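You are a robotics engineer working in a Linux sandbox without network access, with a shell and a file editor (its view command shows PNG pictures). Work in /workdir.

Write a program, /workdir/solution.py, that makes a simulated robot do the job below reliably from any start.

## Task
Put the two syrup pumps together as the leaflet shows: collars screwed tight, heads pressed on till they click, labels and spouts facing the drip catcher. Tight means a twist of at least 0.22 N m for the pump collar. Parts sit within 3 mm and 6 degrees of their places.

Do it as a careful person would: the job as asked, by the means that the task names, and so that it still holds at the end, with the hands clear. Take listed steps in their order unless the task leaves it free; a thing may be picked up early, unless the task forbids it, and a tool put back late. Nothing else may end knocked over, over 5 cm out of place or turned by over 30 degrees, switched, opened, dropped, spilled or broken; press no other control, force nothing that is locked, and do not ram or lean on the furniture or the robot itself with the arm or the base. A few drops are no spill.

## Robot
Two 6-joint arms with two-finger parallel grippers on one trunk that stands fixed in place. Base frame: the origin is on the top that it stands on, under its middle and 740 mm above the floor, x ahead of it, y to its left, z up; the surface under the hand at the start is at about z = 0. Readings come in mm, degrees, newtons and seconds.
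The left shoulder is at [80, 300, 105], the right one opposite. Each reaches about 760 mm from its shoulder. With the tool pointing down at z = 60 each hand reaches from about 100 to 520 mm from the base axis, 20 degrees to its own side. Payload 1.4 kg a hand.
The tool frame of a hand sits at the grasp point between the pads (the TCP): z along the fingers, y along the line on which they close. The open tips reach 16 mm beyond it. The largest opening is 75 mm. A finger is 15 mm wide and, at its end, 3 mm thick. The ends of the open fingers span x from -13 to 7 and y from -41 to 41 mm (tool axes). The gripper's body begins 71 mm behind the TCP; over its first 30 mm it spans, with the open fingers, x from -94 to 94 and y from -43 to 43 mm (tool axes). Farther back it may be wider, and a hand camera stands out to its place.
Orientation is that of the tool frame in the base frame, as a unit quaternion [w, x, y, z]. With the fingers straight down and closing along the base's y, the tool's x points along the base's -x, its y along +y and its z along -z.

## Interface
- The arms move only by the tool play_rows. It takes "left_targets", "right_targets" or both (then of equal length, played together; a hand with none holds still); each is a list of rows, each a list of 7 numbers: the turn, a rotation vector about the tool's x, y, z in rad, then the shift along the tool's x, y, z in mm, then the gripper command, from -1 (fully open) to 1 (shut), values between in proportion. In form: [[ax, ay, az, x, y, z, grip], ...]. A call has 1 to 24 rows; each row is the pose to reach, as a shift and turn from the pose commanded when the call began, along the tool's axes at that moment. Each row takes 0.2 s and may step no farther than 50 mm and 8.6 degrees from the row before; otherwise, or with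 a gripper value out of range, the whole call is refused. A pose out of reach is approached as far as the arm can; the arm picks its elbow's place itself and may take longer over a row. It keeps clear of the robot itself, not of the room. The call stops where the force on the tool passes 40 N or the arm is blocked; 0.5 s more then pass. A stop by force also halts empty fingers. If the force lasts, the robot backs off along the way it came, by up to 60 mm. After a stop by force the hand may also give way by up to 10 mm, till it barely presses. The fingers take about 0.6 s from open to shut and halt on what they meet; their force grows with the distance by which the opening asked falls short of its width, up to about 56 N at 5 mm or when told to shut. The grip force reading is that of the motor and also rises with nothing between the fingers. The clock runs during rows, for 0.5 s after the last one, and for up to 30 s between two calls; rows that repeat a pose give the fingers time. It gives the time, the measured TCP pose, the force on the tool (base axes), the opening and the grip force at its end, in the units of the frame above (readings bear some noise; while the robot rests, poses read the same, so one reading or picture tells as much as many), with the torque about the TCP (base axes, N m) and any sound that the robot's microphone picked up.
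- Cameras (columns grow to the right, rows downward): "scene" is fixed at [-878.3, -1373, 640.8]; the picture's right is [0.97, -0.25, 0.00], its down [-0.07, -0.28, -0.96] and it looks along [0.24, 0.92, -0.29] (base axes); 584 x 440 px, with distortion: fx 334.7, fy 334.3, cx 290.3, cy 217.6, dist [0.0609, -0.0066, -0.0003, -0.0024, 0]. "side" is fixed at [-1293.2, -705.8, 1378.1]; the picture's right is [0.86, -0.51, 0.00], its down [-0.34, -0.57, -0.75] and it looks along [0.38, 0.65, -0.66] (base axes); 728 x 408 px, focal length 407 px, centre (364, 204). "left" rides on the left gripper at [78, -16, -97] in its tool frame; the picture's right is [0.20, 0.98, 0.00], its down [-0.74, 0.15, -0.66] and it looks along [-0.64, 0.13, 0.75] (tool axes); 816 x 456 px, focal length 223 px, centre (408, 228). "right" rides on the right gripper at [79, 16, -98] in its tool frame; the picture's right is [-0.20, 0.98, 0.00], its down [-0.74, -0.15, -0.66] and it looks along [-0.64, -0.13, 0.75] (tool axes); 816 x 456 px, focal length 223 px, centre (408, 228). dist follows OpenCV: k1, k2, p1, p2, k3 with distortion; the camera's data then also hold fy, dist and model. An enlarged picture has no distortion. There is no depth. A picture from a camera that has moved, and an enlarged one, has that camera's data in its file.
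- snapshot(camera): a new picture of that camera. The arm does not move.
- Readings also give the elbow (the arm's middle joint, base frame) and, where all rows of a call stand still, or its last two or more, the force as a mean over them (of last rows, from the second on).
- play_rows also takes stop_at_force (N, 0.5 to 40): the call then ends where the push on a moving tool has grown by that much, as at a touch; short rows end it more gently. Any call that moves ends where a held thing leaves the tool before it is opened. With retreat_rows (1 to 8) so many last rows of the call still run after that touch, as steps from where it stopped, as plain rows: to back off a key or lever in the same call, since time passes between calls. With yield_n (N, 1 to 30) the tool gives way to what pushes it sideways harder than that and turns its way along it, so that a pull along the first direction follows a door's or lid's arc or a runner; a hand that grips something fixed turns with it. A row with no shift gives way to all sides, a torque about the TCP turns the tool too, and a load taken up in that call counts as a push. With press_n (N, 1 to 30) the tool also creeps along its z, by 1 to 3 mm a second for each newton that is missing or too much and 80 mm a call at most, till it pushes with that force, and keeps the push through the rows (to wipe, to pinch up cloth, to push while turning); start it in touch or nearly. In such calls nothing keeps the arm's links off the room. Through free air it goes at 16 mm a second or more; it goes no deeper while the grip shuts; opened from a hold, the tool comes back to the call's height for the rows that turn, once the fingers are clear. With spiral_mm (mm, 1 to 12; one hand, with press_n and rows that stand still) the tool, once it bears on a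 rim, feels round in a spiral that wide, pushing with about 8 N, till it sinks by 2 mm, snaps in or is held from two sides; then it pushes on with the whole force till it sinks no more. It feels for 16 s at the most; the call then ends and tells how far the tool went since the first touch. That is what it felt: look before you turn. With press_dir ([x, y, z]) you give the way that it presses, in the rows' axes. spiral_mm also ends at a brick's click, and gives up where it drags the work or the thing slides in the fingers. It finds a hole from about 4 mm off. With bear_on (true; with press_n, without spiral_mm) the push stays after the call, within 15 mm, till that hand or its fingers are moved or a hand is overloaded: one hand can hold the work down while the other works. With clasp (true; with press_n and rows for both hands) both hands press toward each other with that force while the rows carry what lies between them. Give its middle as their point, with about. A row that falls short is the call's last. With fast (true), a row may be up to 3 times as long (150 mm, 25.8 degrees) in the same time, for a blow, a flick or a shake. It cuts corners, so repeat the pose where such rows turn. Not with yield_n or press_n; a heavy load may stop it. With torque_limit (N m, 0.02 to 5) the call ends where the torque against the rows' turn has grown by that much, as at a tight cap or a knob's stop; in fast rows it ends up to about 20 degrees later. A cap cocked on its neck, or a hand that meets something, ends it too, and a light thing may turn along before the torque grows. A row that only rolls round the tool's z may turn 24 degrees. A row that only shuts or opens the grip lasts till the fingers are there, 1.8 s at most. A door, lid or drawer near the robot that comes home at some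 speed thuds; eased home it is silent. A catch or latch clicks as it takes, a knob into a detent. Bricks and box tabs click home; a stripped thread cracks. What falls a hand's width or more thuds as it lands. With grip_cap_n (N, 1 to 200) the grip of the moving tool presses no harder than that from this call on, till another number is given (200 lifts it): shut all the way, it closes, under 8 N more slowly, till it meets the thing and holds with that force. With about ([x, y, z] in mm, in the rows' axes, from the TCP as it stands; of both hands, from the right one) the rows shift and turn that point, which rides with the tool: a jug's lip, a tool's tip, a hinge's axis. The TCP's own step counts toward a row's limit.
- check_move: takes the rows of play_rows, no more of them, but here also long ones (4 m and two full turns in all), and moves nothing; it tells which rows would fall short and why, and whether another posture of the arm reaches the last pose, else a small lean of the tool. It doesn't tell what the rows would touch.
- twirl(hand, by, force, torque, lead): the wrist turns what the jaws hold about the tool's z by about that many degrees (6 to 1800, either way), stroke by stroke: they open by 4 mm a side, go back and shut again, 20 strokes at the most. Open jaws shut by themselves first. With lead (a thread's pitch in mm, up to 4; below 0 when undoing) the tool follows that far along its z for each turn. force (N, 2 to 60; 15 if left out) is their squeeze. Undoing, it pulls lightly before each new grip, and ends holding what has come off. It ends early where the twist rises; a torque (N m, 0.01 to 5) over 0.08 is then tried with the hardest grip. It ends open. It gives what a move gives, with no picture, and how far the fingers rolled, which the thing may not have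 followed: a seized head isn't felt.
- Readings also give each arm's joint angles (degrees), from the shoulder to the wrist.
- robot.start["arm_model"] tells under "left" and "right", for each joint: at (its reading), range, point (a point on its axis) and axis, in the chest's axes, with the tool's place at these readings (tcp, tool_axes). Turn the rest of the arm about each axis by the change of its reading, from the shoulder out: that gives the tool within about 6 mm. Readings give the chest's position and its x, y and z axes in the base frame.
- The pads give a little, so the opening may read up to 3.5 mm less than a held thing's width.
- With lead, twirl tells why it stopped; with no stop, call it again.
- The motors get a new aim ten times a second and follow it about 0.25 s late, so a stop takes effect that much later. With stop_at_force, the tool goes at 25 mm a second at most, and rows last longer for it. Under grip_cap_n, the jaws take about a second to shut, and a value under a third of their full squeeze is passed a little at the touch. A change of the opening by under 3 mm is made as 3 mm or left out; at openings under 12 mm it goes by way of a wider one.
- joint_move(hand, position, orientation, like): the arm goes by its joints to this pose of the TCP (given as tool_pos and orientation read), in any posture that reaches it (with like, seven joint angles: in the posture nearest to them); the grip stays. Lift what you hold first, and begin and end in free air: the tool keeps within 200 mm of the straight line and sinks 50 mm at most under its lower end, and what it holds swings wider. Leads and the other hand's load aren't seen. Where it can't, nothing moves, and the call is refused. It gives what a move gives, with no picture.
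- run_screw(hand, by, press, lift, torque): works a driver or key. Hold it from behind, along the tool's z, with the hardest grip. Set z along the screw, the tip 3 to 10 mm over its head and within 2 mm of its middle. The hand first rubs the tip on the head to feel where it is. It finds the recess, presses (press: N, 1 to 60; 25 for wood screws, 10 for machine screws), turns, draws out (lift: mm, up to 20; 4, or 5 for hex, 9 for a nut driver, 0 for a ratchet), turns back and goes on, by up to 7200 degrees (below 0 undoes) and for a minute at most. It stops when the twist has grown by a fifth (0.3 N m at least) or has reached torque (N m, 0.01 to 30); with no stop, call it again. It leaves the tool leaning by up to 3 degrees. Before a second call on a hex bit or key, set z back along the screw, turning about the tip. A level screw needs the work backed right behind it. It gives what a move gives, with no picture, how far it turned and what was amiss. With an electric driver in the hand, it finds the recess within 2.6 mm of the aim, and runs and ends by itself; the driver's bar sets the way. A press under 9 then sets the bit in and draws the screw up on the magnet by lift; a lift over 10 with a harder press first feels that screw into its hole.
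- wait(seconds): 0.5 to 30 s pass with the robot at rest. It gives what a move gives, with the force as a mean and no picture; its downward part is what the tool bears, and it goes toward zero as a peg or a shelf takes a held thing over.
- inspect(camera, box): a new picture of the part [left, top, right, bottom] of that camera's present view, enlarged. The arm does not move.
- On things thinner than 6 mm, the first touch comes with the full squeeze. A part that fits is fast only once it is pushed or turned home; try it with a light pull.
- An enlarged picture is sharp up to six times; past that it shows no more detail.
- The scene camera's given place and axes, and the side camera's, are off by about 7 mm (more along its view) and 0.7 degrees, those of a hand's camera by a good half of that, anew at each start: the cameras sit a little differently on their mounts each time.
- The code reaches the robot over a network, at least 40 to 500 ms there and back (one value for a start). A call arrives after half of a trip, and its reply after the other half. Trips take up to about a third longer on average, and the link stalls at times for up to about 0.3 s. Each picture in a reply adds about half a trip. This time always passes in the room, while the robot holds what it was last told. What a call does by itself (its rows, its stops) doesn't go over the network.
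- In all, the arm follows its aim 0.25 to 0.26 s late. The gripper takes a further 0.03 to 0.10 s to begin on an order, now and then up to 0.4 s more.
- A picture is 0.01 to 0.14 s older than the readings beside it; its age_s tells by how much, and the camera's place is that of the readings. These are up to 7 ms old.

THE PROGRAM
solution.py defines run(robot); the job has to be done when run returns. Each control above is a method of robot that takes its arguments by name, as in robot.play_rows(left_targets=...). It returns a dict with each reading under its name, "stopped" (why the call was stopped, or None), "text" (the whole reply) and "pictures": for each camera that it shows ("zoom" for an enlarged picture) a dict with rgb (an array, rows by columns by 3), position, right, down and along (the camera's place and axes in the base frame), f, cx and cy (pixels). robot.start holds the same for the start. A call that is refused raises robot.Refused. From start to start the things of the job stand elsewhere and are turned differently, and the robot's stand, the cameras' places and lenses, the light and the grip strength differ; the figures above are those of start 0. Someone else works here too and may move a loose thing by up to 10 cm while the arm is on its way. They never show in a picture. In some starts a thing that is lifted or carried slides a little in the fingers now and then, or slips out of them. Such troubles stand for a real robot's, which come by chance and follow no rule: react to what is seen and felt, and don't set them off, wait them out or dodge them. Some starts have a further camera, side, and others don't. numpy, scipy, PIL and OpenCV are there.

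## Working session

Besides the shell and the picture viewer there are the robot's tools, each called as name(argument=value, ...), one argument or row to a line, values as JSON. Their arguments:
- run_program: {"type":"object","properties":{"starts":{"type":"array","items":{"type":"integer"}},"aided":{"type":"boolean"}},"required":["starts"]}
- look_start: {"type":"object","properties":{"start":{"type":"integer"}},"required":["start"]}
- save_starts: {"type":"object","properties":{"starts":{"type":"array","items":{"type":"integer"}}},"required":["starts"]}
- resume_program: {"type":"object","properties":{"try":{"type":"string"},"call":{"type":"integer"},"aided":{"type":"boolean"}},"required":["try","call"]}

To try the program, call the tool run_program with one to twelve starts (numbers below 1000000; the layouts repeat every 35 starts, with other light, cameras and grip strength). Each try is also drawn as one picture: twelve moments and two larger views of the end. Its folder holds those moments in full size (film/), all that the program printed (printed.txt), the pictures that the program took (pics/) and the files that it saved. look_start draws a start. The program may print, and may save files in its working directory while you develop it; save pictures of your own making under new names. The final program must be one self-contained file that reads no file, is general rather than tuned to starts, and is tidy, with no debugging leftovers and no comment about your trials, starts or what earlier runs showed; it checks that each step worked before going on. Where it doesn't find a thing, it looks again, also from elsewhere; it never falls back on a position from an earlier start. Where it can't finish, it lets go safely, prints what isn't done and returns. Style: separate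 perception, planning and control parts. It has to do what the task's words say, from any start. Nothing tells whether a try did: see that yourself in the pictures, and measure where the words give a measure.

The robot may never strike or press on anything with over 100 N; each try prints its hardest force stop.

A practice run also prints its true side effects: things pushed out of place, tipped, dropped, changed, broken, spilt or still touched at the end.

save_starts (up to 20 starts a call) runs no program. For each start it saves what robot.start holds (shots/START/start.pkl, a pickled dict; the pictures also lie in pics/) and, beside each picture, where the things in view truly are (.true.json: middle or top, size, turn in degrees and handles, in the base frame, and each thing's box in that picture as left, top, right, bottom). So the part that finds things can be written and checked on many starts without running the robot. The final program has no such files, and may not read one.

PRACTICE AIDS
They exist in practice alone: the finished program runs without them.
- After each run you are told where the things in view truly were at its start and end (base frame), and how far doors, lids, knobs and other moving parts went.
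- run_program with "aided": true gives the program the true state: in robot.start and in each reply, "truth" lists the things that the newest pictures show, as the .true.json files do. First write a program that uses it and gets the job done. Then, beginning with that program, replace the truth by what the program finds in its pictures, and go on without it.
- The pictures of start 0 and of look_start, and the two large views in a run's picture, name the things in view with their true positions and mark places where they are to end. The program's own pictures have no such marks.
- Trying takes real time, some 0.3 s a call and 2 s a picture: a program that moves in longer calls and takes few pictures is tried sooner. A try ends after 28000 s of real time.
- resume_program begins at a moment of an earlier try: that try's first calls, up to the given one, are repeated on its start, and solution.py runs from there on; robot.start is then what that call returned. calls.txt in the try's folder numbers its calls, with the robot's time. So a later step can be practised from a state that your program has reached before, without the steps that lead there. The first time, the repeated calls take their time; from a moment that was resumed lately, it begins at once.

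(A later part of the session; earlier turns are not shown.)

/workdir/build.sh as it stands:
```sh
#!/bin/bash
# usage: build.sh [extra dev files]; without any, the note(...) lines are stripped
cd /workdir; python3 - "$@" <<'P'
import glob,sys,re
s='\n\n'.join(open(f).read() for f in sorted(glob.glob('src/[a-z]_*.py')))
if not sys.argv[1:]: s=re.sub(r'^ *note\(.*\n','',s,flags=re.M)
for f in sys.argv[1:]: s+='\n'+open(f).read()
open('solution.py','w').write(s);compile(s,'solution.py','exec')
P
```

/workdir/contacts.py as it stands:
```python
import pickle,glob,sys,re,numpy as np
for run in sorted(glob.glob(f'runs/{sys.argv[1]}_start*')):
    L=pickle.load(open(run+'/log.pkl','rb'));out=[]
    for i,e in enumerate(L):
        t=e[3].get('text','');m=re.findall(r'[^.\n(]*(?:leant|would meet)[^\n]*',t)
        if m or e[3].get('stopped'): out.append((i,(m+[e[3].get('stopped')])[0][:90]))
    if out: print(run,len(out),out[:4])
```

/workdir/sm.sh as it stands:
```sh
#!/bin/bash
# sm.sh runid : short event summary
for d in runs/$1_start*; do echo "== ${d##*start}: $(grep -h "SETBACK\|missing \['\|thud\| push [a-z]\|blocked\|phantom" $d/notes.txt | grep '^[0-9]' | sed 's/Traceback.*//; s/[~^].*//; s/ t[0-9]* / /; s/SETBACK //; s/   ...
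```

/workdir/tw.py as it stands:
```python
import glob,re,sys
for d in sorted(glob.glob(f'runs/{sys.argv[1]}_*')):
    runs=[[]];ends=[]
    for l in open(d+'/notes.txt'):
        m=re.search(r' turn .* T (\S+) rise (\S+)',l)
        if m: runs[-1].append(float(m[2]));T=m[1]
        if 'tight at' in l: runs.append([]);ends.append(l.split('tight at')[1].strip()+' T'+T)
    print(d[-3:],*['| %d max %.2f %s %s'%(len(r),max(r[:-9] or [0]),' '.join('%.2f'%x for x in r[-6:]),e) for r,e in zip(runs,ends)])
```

run_program(
  starts=[95,96,97,98,99,100,103,104,93,94],
)

```text
start 95: the program ran to its end; ended at 1576 s after 1172 calls; force stops 0; side effects: none; picture: runs/057_start95/film.png
truly, at the start (base frame, mm): syrup stand middle [409.0, 395.0, 24.0], turned -78.0 degrees; drip catcher middle [205.0, 383.0, 9.0], turned 11.0 degrees; brown sugar jar middle [448.0, 602.0, 67.0], turned 22.0 degrees; pump barrel middle [356.0, 585.0, 11.0], turned 164.0 degrees; pump spring middle [207.0, 629.0, 15.0], turned -87.0 degrees; pump plunger middle [295.0, 602.0, 46.0], turned -90.0 degrees; honey jar middle [395.0, 212.0, 67.0], turned -8.0 degrees; pump barrel middle [81.0, 134.0, 11.0], turned 64.0 degrees; pump spring middle [537.0, 318.0, 15.0], turned 109.0 degrees; pump plunger middle [289.0, 161.0, 46.0], turned -87.0 degrees; pump collar middle [426.0, 703.0, 16.0], turned -60.0 degrees; pump head middle [160.0, 481.0, 14.0], turned 119.0 degrees; pump collar middle [390.0, 80.0, 16.0], turned 143.0 degrees; pump head middle [308.0, 53.0, 22.0], turned 14.0 degrees; parts drainer middle [295.0, 630.0, 24.0], turned -90.0 degrees; lacquer rice box middle [375.0, -435.0, 25.0], turned -90.0 degrees
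truly, at the end (base frame, mm): syrup stand middle [409.0, 395.0, 24.0], turned -79.0 degrees; drip catcher middle [379.0, 389.0, 17.0], turned -78.0 degrees; brown sugar jar middle [430.0, 446.0, 75.0], turned -80.0 degrees; pump barrel middle [430.0, 446.0, 90.0], turned 131.0 degrees; pump plunger middle [430.0, 446.0, 159.0], turned -66.0 degrees; honey jar middle [448.0, 356.0, 75.0], turned -80.0 degrees; pump barrel middle [448.0, 356.0, 90.0], turned 141.0 degrees; pump spring middle [431.0, 446.0, 107.0], turned 46.0 degrees; pump plunger middle [448.0, 356.0, 159.0], turned -96.0 degrees; pump collar middle [430.0, 446.0, 146.0], turned 62.0 degrees; pump head middle [408.0, 441.0, 199.0], turned -78.0 degrees; pump collar middle [448.0, 356.0, 146.0], turned -49.0 degrees; pump head middle [427.0, 351.0, 199.0], turned -79.0 degrees
Both pumps are assembled.

start 96: the program ran to its end; ended at 2392 s after 1419 calls; force stops 0; side effects: none; picture: runs/057_start96/film.png
truly, at the start (base frame, mm): syrup stand middle [405.0, -16.0, 24.0], turned -88.0 degrees; drip catcher middle [187.0, 44.0, 9.0], turned -157.0 degrees; brown sugar jar middle [388.0, 147.0, 67.0], turned -177.0 degrees; pump barrel middle [381.0, 233.0, 12.0], turned -62.0 degrees; pump spring middle [385.0, 341.0, 15.0], turned 53.0 degrees; pump plunger middle [295.0, 202.0, 46.0], turned -90.0 degrees; honey jar middle [518.0, -202.0, 67.0], turned 1.0 degrees; pump barrel middle [192.0, -179.0, 11.0], turned -179.0 degrees; pump spring middle [522.0, -95.0, 15.0], turned -93.0 degrees; pump plunger middle [319.0, -266.0, 46.0], turned -95.0 degrees; pump collar middle [174.0, 249.0, 16.0], turned 78.0 degrees; pump head middle [283.0, 398.0, 14.0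], turned -93.0 degrees; pump collar middle [422.0, -158.0, 16.0], turned 63.0 degrees; pump head middle [263.0, -111.0, 14.0], turned -29.0 degrees; parts drainer middle [317.0, -294.0, 24.0], turned -95.0 degrees; parts drainer middle [295.0, 230.0, 24.0], turned -90.0 degrees
truly, at the end (base frame, mm): syrup stand middle [406.0, -16.0, 24.0], turned -88.0 degrees; drip catcher middle [376.0, -17.0, 17.0], turned -88.0 degrees; brown sugar jar middle [434.0, 30.0, 75.0], turned -89.0 degrees; pump barrel middle [434.0, 31.0, 90.0], turned 148.0 degrees; pump plunger middle [434.0, 31.0, 159.0], turned 125.0 degrees; honey jar middle [437.0, -61.0, 75.0], turned -89.0 degrees; pump barrel middle [437.0, -62.0, 90.0], turned 132.0 degrees; pump plunger middle [437.0, -62.0, 159.0], turned -65.0 degrees; pump collar middle [437.0, -61.0, 146.0], turned -171.0 degrees; pump head middle [414.0, -63.0, 198.0], turned -88.0 degrees; pump collar middle [434.0, 30.0, 146.0], turned -177.0 degrees; pump head middle [412.0, 30.0, 199.0], turned -88.0 degrees; short divider middle [209.0, -550.0, 24.0], turned -90.0 degrees; short divider middle [245.0, -550.0, 24.0], turned -90.0 degrees; long divider middle [281.0, -550.0, 24.0], turned -90.0 degrees
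Setback: the head isn't where it was.
Both pumps are assembled.

start 97: the program ran to its end; ended at 1698 s after 1239 calls; force stops 0; side effects: none; picture: runs/057_start97/film.png
truly, at the start (base frame, mm): syrup stand middle [396.0, 103.0, 24.0], turned -85.0 degrees; drip catcher middle [152.0, 43.0, 9.0], turned -88.0 degrees; brown sugar jar middle [552.0, -11.0, 67.0], turned 68.0 degrees; pump barrel middle [391.0, 478.0, 11.0], turned -77.0 degrees; pump plunger middle [309.0, 297.0, 46.0], turned -95.0 degrees; honey jar middle [89.0, -82.0, 67.0], turned -1.0 degrees; pump barrel middle [238.0, 62.0, 11.0], turned -139.0 degrees; pump collar middle [214.0, 460.0, 16.0], turned 131.0 degrees; pump head middle [185.0, 259.0, 14.0], turned -100.0 degrees; pump collar middle [447.0, -234.0, 16.0], turned -69.0 degrees; pump head middle [597.0, -100.0, 14.0], turned -42.0 degrees; parts drainer middle [312.0, 325.0, 24.0], turned -95.0 degrees; rice box cover middle [413.0, -450.0, 18.0], turned -90.0 degrees; parts drainer middle [299.0, -166.0, 24.0], turned -87.0 degrees; leaflet middle [601.0, 286.0, 133.0], turned -92.0 degrees; long divider middle [281.0, -450.0, 24.0], turned -90.0 degrees
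truly, at the end (base frame, mm): syrup stand middle [397.0, 103.0, 24.0], turned -85.0 degrees; drip catcher middle [367.0, 100.0, 17.0], turned -85.0 degrees; brown sugar jar middle [423.0, 151.0, 75.0], turned -86.0 degrees; pump barrel middle [431.0, 60.0, 90.0], turned 95.0 degrees; pump plunger middle [422.0, 151.0, 159.0], turned -86.0 degrees; honey jar middle [431.0, 60.0, 75.0], turned -86.0 degrees; pump barrel middle [422.0, 152.0, 90.0], turned 94.0 degrees; pump plunger middle [431.0, 59.0, 159.0], turned -48.0 degrees; pump collar middle [423.0, 151.0, 146.0], turned -106.0 degrees; pump head middle [400.0, 150.0, 198.0], turned -85.0 degrees; pump collar middle [431.0, 60.0, 146.0], turned -119.0 degrees; pump head middle [408.0, 58.0, 198.0], turned -85.0 degrees; short divider middle [209.0, -450.0, 24.0], turned -90.0 degrees; short divider middle [245.0, -450.0, 24.0], turned -90.0 degrees; long divider middle [281.0, -450.0, 24.0], turned -90.0 degrees
Setback: the brown jar slipped out of the fingers.
Both pumps are assembled.

start 98: the program ran to its end; ended at 1799 s after 1216 calls; force stops 0; side effects: none; picture: runs/057_start98/film.png
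truly, at the start (base frame, mm): syrup stand middle [394.0, -44.0, 24.0], turned -87.0 degrees; drip catcher middle [166.0, -100.0, 9.0], turned 86.0 degrees; brown sugar jar middle [411.0, 151.0, 67.0], turned 120.0 degrees; pump barrel middle [220.0, 245.0, 15.0], turned 71.0 degrees; pump plunger middle [295.0, 202.0, 46.0], turned -90.0 degrees; honey jar middle [202.0, 139.0, 67.0], turned -12.0 degrees; pump barrel middle [352.0, -272.0, 15.0], turned -29.0 degrees; pump spring middle [522.0, -403.0, 15.0], turned 9.0 degrees; pump plunger middle [301.0, -261.0, 46.0], turned -93.0 degrees; pump collar middle [431.0, 281.0, 16.0], turned 28.0 degrees; pump head middle [206.0, 388.0, 14.0], turned -39.0 degrees; pump collar middle [552.0, -122.0, 16.0], turned 80.0 degrees; pump head middle [150.0, -287.0, 14.0], turned 168.0 degrees; parts drainer middle [299.0, -289.0, 24.0], turned -93.0 degrees; parts drainer middle [295.0, 230.0, 24.0], turned -90.0 degrees; leaflet middle [597.0, 143.0, 133.0], turned -95.0 degrees
truly, at the end (base frame, mm): syrup stand middle [394.0, -44.0, 24.0], turned -87.0 degrees; drip catcher middle [364.0, -46.0, 17.0], turned 93.0 degrees; brown sugar jar middle [422.0, 4.0, 75.0], turned -88.0 degrees; pump barrel middle [427.0, -88.0, 90.0], turned 63.0 degrees; pump spring middle [422.0, 5.0, 107.0], turned -33.0 degrees; pump plunger middle [422.0, 4.0, 159.0], turned -110.0 degrees; honey jar middle [427.0, -88.0, 75.0], turned -89.0 degrees; pump barrel middle [423.0, 4.0, 90.0], turned 158.0 degrees; pump spring middle [426.0, -88.0, 107.0], turned 59.0 degrees; pump plunger middle [427.0, -88.0, 159.0], turned -69.0 degrees; pump collar middle [427.0, -88.0, 146.0], turned -144.0 degrees; pump head middle [405.0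, -89.0, 198.0], turned -87.0 degrees; pump collar middle [422.0, 4.0, 146.0], turned -175.0 degrees; pump head middle [400.0, 3.0, 198.0], turned -88.0 degrees; short divider middle [209.0, -550.0, 24.0], turned -90.0 degrees; short divider middle [245.0, -550.0, 24.0], turned -90.0 degrees
Both pumps are assembled.

start 99: the program ran to its end; ended at 1680 s after 1180 calls; force stops 0; side effects: none; picture: runs/057_start99/film.png
truly, at the start (base frame, mm): syrup stand middle [422.0, 200.0, 24.0], turned -91.0 degrees; drip catcher middle [189.0, 171.0, 9.0], turned -154.0 degrees; brown sugar jar middle [166.0, 426.0, 67.0], turned -157.0 degrees; pump barrel middle [417.0, 614.0, 11.0], turned -133.0 degrees; pump spring middle [254.0, 269.0, 15.0], turned 96.0 degrees; pump plunger middle [286.0, 448.0, 46.0], turned -91.0 degrees; honey jar middle [496.0, -49.0, 67.0], turned -62.0 degrees; pump barrel middle [259.0, 70.0, 11.0], turned 90.0 degrees; pump spring middle [465.0, -190.0, 15.0], turned 91.0 degrees; pump plunger middle [295.0, -42.0, 46.0], turned -90.0 degrees; pump collar middle [202.0, 305.0, 16.0], turned -17.0 degrees; pump head middle [396.0, 388.0, 14.0], turned -133.0 degrees; pump collar middle [390.0, -60.0, 16.0], turned -94.0 degrees; pump head middle [198.0, -101.0, 14.0], turned 59.0 degrees; rice box cover middle [413.0, -350.0, 18.0], turned -90.0 degrees; long divider middle [281.0, -350.0, 24.0], turned -90.0 degrees
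truly, at the end (base frame, mm): syrup stand middle [422.0, 200.0, 24.0], turned -91.0 degrees; drip catcher middle [391.0, 200.0, 17.0], turned 89.0 degrees; brown sugar jar middle [453.0, 245.0, 75.0], turned -92.0 degrees; pump barrel middle [452.0, 153.0, 90.0], turned -176.0 degrees; pump plunger middle [452.0, 245.0, 159.0], turned 163.0 degrees; honey jar middle [451.0, 153.0, 75.0], turned -92.0 degrees; pump barrel middle [453.0, 245.0, 90.0], turned 29.0 degrees; pump spring middle [451.0, 154.0, 107.0], turned -151.0 degrees; pump plunger middle [451.0, 153.0, 159.0], turned -124.0 degrees; pump collar middle [453.0, 245.0, 146.0], turned 47.0 degrees; pump head middle [430.0, 245.0, 198.0], turned -90.0 degrees; pump collar middle [451.0, 153.0, 146.0], turned 17.0 degrees; pump head middle [429.0, 153.0, 198.0], turned -90.0 degrees; parts drainer middle [286.0, 475.0, 24.0], turned -91.0 degrees; short divider middle [209.0, -350.0, 24.0], turned -90.0 degrees; short divider middle [245.0, -350.0, 24.0], turned -90.0 degrees
Both pumps are assembled.

start 100: the program ran to its end; ended at 1774 s after 1128 calls; force stops 0; side effects: none; picture: runs/057_start100/film.png
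truly, at the start (base frame, mm): syrup stand middle [400.0, -20.0, 24.0], turned -90.0 degrees; drip catcher middle [222.0, -19.0, 9.0], turned -8.0 degrees; brown sugar jar middle [452.0, 189.0, 67.0], turned -89.0 degrees; pump barrel middle [130.0, 156.0, 11.0], turned -33.0 degrees; pump spring middle [399.0, 115.0, 15.0], turned -24.0 degrees; honey jar middle [531.0, -144.0, 67.0], turned -129.0 degrees; pump barrel middle [503.0, -308.0, 11.0], turned 155.0 degrees; pump plunger middle [292.0, -255.0, 46.0], turned -90.0 degrees; pump collar middle [447.0, 339.0, 16.0], turned 60.0 degrees; pump head middle [361.0, 242.0, 14.0], turned -149.0 degrees; pump collar middle [376.0, -176.0, 16.0], turned -85.0 degrees; pump head middle [198.0, -169.0, 14.0], turned -96.0 degrees; parts drainer middle [292.0, -283.0, 24.0], turned -90.0 degrees; parts drainer middle [295.0, 230.0, 24.0], turned -90.0 degrees; leaflet middle [605.0, 164.0, 133.0], turned -92.0 degrees; rice box cover middle [413.0, -550.0, 18.0], turned -90.0 degrees
truly, at the end (base frame, mm): syrup stand middle [400.0, -20.0, 24.0], turned -90.0 degrees; drip catcher middle [369.0, -21.0, 17.0], turned -90.0 degrees; brown sugar jar middle [430.0, 26.0, 75.0], turned -92.0 degrees; pump barrel middle [430.0, 26.0, 90.0], turned 51.0 degrees; pump spring middle [431.0, 25.0, 107.0], turned 14.0 degrees; honey jar middle [430.0, -66.0, 75.0], turned -92.0 degrees; pump barrel middle [430.0, -66.0, 90.0], turned 90.0 degrees; pump plunger middle [430.0, -66.0, 159.0], turned -35.0 degrees; pump collar middle [430.0, -66.0, 146.0], turned -175.0 degrees; pump head middle [408.0, 26.0, 198.0], turned -90.0 degrees; pump collar middle [430.0, 26.0, 146.0], turned 17.0 degrees; pump head middle [408.0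, -67.0, 198.0], turned -89.0 degrees; short divider middle [245.0, -550.0, 24.0], turned -90.0 degrees; short divider middle [209.0, -550.0, 24.0], turned -90.0 degrees; long divider middle [281.0, -550.0, 24.0], turned -90.0 degrees; divider stand middle [245.0, -550.0, 9.0], turned -90.0 degrees
Both pumps are assembled.

start 103: the program ran to its end; ended at 1870 s after 1150 calls; force stops 0; side effects: none; picture: runs/057_start103/film.png
truly, at the start (base frame, mm): syrup stand middle [417.0, 7.0, 24.0], turned -95.0 degrees; drip catcher middle [198.0, -82.0, 9.0], turned -171.0 degrees; brown sugar jar middle [96.0, 117.0, 67.0], turned -161.0 degrees; pump barrel middle [237.0, 35.0, 11.0], turned -103.0 degrees; pump spring middle [408.0, 332.0, 15.0], turned -177.0 degrees; honey jar middle [568.0, -102.0, 67.0], turned 24.0 degrees; pump barrel middle [521.0, -297.0, 11.0], turned 178.0 degrees; pump plunger middle [270.0, -224.0, 46.0], turned -102.0 degrees; pump collar middle [391.0, 176.0, 16.0], turned 1.0 degrees; pump head middle [303.0, 245.0, 22.0], turned -92.0 degrees; pump collar middle [368.0, -149.0, 16.0], turned -161.0 degrees; pump head middle [364.0, -360.0, 14.0], turned -46.0 degrees; parts drainer middle [295.0, 230.0, 24.0], turned -90.0 degrees; parts drainer middle [264.0, -251.0, 24.0], turned -102.0 degrees; leaflet middle [604.0, 180.0, 133.0], turned -90.0 degrees; rice box cover middle [413.0, -550.0, 18.0], turned -90.0 degrees
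truly, at the end (base frame, mm): syrup stand middle [418.0, 7.0, 24.0], turned -95.0 degrees; drip catcher middle [388.0, 10.0, 17.0], turned -96.0 degrees; brown sugar jar middle [452.0, 50.0, 75.0], turned -97.0 degrees; pump barrel middle [452.0, 50.0, 90.0], turned 149.0 degrees; honey jar middle [443.0, -42.0, 75.0], turned -97.0 degrees; pump barrel middle [443.0, -41.0, 90.0], turned 122.0 degrees; pump plunger middle [443.0, -41.0, 159.0], turned -178.0 degrees; pump collar middle [452.0, 50.0, 146.0], turned 76.0 degrees; pump head middle [429.0, 52.0, 198.0], turned -96.0 degrees; pump collar middle [443.0, -42.0, 146.0], turned -42.0 degrees; pump head middle [421.0, -39.0, 198.0], turned -95.0 degrees; short divider middle [245.0, -550.0, 24.0], turned -90.0 degrees; short divider middle [209.0, -550.0, 24.0], turned -90.0 degrees; long divider middle [281.0, -550.0, 24.0], turned -90.0 degrees; divider stand middle [245.0, -550.0, 9.0], turned -90.0 degrees
Both pumps are assembled.

start 104: the program ran to its end; ended at 1906 s after 1190 calls; force stops 0; side effects: none; picture: runs/057_start104/film.png
truly, at the start (base frame, mm): syrup stand middle [380.0, 96.0, 24.0], turned 83.0 degrees; drip catcher middle [249.0, 79.0, 9.0], turned 89.0 degrees; brown sugar jar middle [423.0, 306.0, 67.0], turned -13.0 degrees; pump barrel middle [379.0, 414.0, 11.0], turned 119.0 degrees; pump spring middle [361.0, 288.0, 15.0], turned -138.0 degrees; pump plunger middle [283.0, 334.0, 46.0], turned -93.0 degrees; honey jar middle [572.0, -131.0, 67.0], turned -30.0 degrees; pump barrel middle [433.0, -164.0, 11.0], turned -132.0 degrees; pump collar middle [179.0, 224.0, 16.0], turned 60.0 degrees; pump head middle [125.0, -26.0, 14.0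], turned -60.0 degrees; pump collar middle [402.0, -57.0, 16.0], turned 35.0 degrees; pump head middle [145.0, -169.0, 14.0], turned 103.0 degrees; parts drainer middle [284.0, 362.0, 24.0], turned -93.0 degrees; rice box cover middle [413.0, -450.0, 18.0], turned -90.0 degrees; parts drainer middle [305.0, -170.0, 24.0], turned -95.0 degrees; long divider middle [281.0, -450.0, 24.0], turned -90.0 degrees
truly, at the end (base frame, mm): syrup stand middle [380.0, 96.0, 24.0], turned 83.0 degrees; drip catcher middle [410.0, 92.0, 17.0], turned 83.0 degrees; brown sugar jar middle [345.0, 54.0, 75.0], turned 81.0 degrees; pump barrel middle [356.0, 146.0, 90.0], turned 86.0 degrees; pump plunger middle [356.0, 145.0, 159.0], turned -174.0 degrees; honey jar middle [356.0, 145.0, 75.0], turned 81.0 degrees; pump barrel middle [344.0, 54.0, 90.0], turned -148.0 degrees; pump plunger middle [345.0, 54.0, 159.0], turned -114.0 degrees; pump collar middle [356.0, 145.0, 146.0], turned -147.0 degrees; pump head middle [367.0, 51.0, 198.0], turned 83.0 degrees; pump collar middle [345.0, 54.0, 146.0], turned 130.0 degrees; pump head middle [378.0, 143.0, 199.0], turned 83.0 degrees; short divider middle [245.0, -450.0, 24.0], turned -90.0 degrees; short divider middle [209.0, -450.0, 24.0], turned -90.0 degrees; long divider middle [281.0, -450.0, 24.0], turned -90.0 degrees; divider stand middle [245.0, -450.0, 9.0], turned -90.0 degrees
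Both pumps are assembled.

start 93: the program ran to its end; ended at 2164 s after 1390 calls; force stops 0; side effects: none; picture: runs/057_start93/film.png
truly, at the start (base frame, mm): syrup stand middle [414.0, -4.0, 24.0], turned 96.0 degrees; drip catcher middle [155.0, 51.0, 9.0], turned 161.0 degrees; brown sugar jar middle [449.0, 241.0, 67.0], turned 16.0 degrees; pump barrel middle [195.0, 252.0, 11.0], turned 24.0 degrees; pump spring middle [365.0, 194.0, 15.0], turned -139.0 degrees; pump plunger middle [295.0, 202.0, 46.0], turned -90.0 degrees; honey jar middle [452.0, -269.0, 67.0], turned -107.0 degrees; pump barrel middle [256.0, -94.0, 11.0], turned 51.0 degrees; pump spring middle [369.0, -152.0, 15.0], turned 19.0 degrees; pump plunger middle [295.0, -247.0, 46.0], turned -89.0 degrees; pump collar middle [451.0, 320.0, 16.0], turned 74.0 degrees; pump head middle [143.0, -113.0, 14.0], turned -166.0 degrees; pump collar middle [629.0, -98.0, 16.0], turned 155.0 degrees; pump head middle [158.0, -213.0, 14.0], turned -10.0 degrees; parts drainer middle [296.0, -275.0, 24.0], turned -89.0 degrees; parts drainer middle [295.0, 230.0, 24.0], turned -90.0 degrees
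truly, at the end (base frame, mm): syrup stand middle [414.0, -4.0, 24.0], turned 96.0 degrees; drip catcher middle [445.0, 1.0, 17.0], turned 96.0 degrees; brown sugar jar middle [389.0, -52.0, 75.0], turned 95.0 degrees; pump barrel middle [379.0, 39.0, 90.0], turned 135.0 degrees; pump spring middle [378.0, 38.0, 107.0], turned -169.0 degrees; pump plunger middle [379.0, 39.0, 159.0], turned -114.0 degrees; honey jar middle [379.0, 39.0, 75.0], turned 95.0 degrees; pump barrel middle [389.0, -52.0, 90.0], turned 100.0 degrees; pump plunger middle [389.0, -52.0, 159.0], turned -49.0 degrees; pump collar middle [379.0, 39.0, 146.0], turned 140.0 degrees; pump head middle [412.0, -50.0, 198.0], turned 96.0 degrees; pump collar middle [389.0, -52.0, 146.0], turned -34.0 degrees; pump head middle [401.0, 41.0, 198.0], turned 96.0 degrees
Setback: the catcher doesn't drop into its tray.
Setback: the barrel slipped out of the fingers.
Both pumps are assembled.

start 94: the program ran to its end; ended at 1775 s after 1184 calls; force stops 0; side effects: none; picture: runs/057_start94/film.png
truly, at the start (base frame, mm): syrup stand middle [413.0, -15.0, 24.0], turned -94.0 degrees; drip catcher middle [240.0, -73.0, 9.0], turned -153.0 degrees; brown sugar jar middle [413.0, 157.0, 67.0], turned -164.0 degrees; pump barrel middle [162.0, 114.0, 11.0], turned -37.0 degrees; honey jar middle [552.0, -167.0, 67.0], turned 42.0 degrees; pump barrel middle [507.0, -339.0, 11.0], turned 92.0 degrees; pump plunger middle [331.0, -264.0, 46.0], turned -88.0 degrees; pump collar middle [382.0, 310.0, 16.0], turned 51.0 degrees; pump head middle [340.0, 215.0, 14.0], turned -179.0 degrees; pump collar middle [235.0, -355.0, 16.0], turned -49.0 degrees; pump head middle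 [285.0, 48.0, 14.0], turned 58.0 degrees; parts drainer middle [331.0, -292.0, 24.0], turned -88.0 degrees; parts drainer middle [284.0, 217.0, 24.0], turned -94.0 degrees; leaflet middle [604.0, 195.0, 133.0], turned -91.0 degrees; rice box cover middle [413.0, -550.0, 18.0], turned -90.0 degrees; long divider middle [281.0, -550.0, 24.0], turned -90.0 degrees
truly, at the end (base frame, mm): syrup stand middle [413.0, -15.0, 24.0], turned -94.0 degrees; drip catcher middle [382.0, -13.0, 17.0], turned -95.0 degrees; brown sugar jar middle [446.0, 29.0, 75.0], turned -96.0 degrees; pump barrel middle [446.0, 29.0, 90.0], turned 45.0 degrees; pump plunger middle [446.0, 29.0, 159.0], turned -77.0 degrees; honey jar middle [439.0, -62.0, 75.0], turned -94.0 degrees; pump barrel middle [439.0, -62.0, 90.0], turned 109.0 degrees; pump plunger middle [439.0, -61.0, 159.0], turned -33.0 degrees; pump collar middle [446.0, 29.0, 146.0], turned 157.0 degrees; pump head middle [417.0, -59.0, 198.0], turned -94.0 degrees; pump collar middle [439.0, -62.0, 146.0], turned 107.0 degrees; pump head middle [424.0, 30.0, 198.0], turned -94.0 degrees; short divider middle [245.0, -550.0, 24.0], turned -90.0 degrees; short divider middle [209.0, -550.0, 24.0], turned -90.0 degrees; long divider middle [281.0, -550.0, 24.0], turned -90.0 degrees; divider stand middle [245.0, -550.0, 9.0], turned -90.0 degrees
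Both pumps are assembled.
```

```bash
cd /workdir && export OMP_NUM_THREADS=1 && cp -r src old/src_057 && ./sm.sh 057; python3 tw.py 057 2>&1 | cut -c1-200 | tail -22; timeout 400 python3 contacts.py 057 2>&1 | cut -c1-220 | tail -30; awk '/STEP 1 /{f=1} /STEP 2 /{f=0} f' runs/057_start93/notes.txt | grep "catcher at\|SETBACK\|move " | cut -c1-120
```

```text
== 100: 
== 103: 
== 104: 
== 93: 176 the catcher doesn't drop into its tray;407 the barrel slipped out of the fingers * rise), 8.0);422 searched around [179.8 260.8]: missing ['barrel'];711 blocked plunger [ -0.5 -0.4 -0.3 -1.5 -0.1 144.9];738 blocked plunger [ -1. -0.2 -0.3 -0.3 -1.8 145. ];
== 94: 
== 95: 
== 96: 1160 the head isn't where it was;1168 searched around [ 266.1 -110. ]: missing ['head'];
== 97: 150 the brown jar slipped out of the fingers;
== 98: 
== 99: 
100 | 120 max 0.06 -0.07 0.01 0.18 0.37 0.44 0.48 123.3 jar -1.7 T0.56 | 107 max 0.06 -0.03 -0.02 0.11 0.24 0.56 0.46 123.0 jar -2.2 T0.55
103 | 108 max 0.09 0.01 0.03 0.08 0.17 0.39 0.47 122.8 jar -1.2 T0.54 | 123 max 0.07 -0.01 0.03 0.22 0.28 0.41 0.48 123.0 jar -1.3 T0.56
104 | 112 max 0.08 -0.01 -0.01 0.11 0.30 0.44 0.48 123.2 jar -1.0 T0.56 | 99 max 0.06 0.03 0.08 0.23 0.36 0.46 0.58 123.0 jar -1.2 T0.66
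t93 | 112 max 0.07 0.00 0.00 0.18 0.31 0.46 0.49 123.2 jar -1.9 T0.57 | 109 max 0.06 0.06 0.14 0.36 0.39 0.42 0.52 123.0 jar -0.5 T0.56
t94 | 111 max 0.06 -0.01 0.01 0.13 0.32 0.38 0.48 123.4 jar -0.6 T0.54 | 108 max 0.07 0.03 0.07 0.25 0.33 0.42 0.51 123.5 jar 1.0 T0.60
t95 | 110 max 0.07 -0.01 0.05 0.26 0.37 0.43 0.52 123.0 jar -1.5 T0.61 | 107 max 0.08 -0.02 -0.01 0.15 0.33 0.47 0.62 123.2 jar -0.9 T0.70
t96 | 107 max 0.06 -0.01 0.10 0.25 0.37 0.43 0.56 123.5 jar 1.2 T0.64 | 107 max 0.07 -0.01 -0.05 0.00 0.09 0.40 0.47 123.2 jar -1.2 T0.55
t97 | 98 max 0.07 0.00 0.12 0.27 0.32 0.44 0.55 122.9 jar -1.7 T0.62 | 123 max 0.05 0.03 -0.01 0.13 0.13 0.38 0.50 123.4 jar -1.7 T0.56
t98 | 112 max 0.07 0.07 0.03 0.18 0.32 0.46 0.53 123.3 jar -0.9 T0.62 | 112 max 0.07 0.06 0.03 0.26 0.35 0.39 0.53 123.2 jar -2.0 T0.59
t99 | 105 max 0.06 -0.03 0.21 0.24 0.38 0.46 0.56 123.3 jar -1.4 T0.64 | 106 max 0.07 -0.02 0.05 0.15 0.32 0.43 0.50 123.0 jar -1.1 T0.58
runs/057_start93 1 [(407, 'stopped in row 6 (left hand): the held thing left the tool; the commanded pose is now the ')]
runs/057_start97 1 [(150, 'stopped in row 4 (left hand): the held thing left the tool; the commanded pose is now the ')]
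40 t84 catcher at 83.7 283.6 -8.2 yaw 64.9
40 t84 move catcher left tilt 20 final True
74 t164 catcher at -0.3 -19.1 6.7 yaw -0.0
102 t205 catcher at 0.9 -9.4 3.7 yaw -0.1
127 t243 catcher at 1.0 -4.9 2.7 yaw 0.1
150 t278 catcher at 0.9 -4.7 2.7 yaw 0.2
176 t318 SETBACK the catcher doesn't drop into its trayTraceback (most recent call last):
176 t318 catcher at 0.9 0.1 -0.6 yaw 0.1
```

```bash
cd /workdir && export OMP_NUM_THREADS=1 && ./build.sh && cp solution.py /tmp/final.py && cp solution.py old/final_057.py && python3 unused.py; echo "notes: $(grep -c 'note(' solution.py)"; grep -n "open(\|pickle\|_tb\|truth\|imwrite" solution.py | grep -v "arm.open\|giver.open\|def open"; awk '{ if (length($0)>m) m=length($0) } END {print "longest", m, "lines", NR}' solution.py; grep -n "print(" solution.py; md5sum solution.py
```

```text
unused local __init__ total 1063
130 0 3124
notes: 0
longest 130 lines 3124
2886:            print("Not done: " + "; ".join(name for name, _ in steps) + ".")
2888:            print("Both pumps are assembled.")
2905:                print(f"Setback: {setback}.")
6e70e7b679b42b22e90a8bb000250337  solution.py
```

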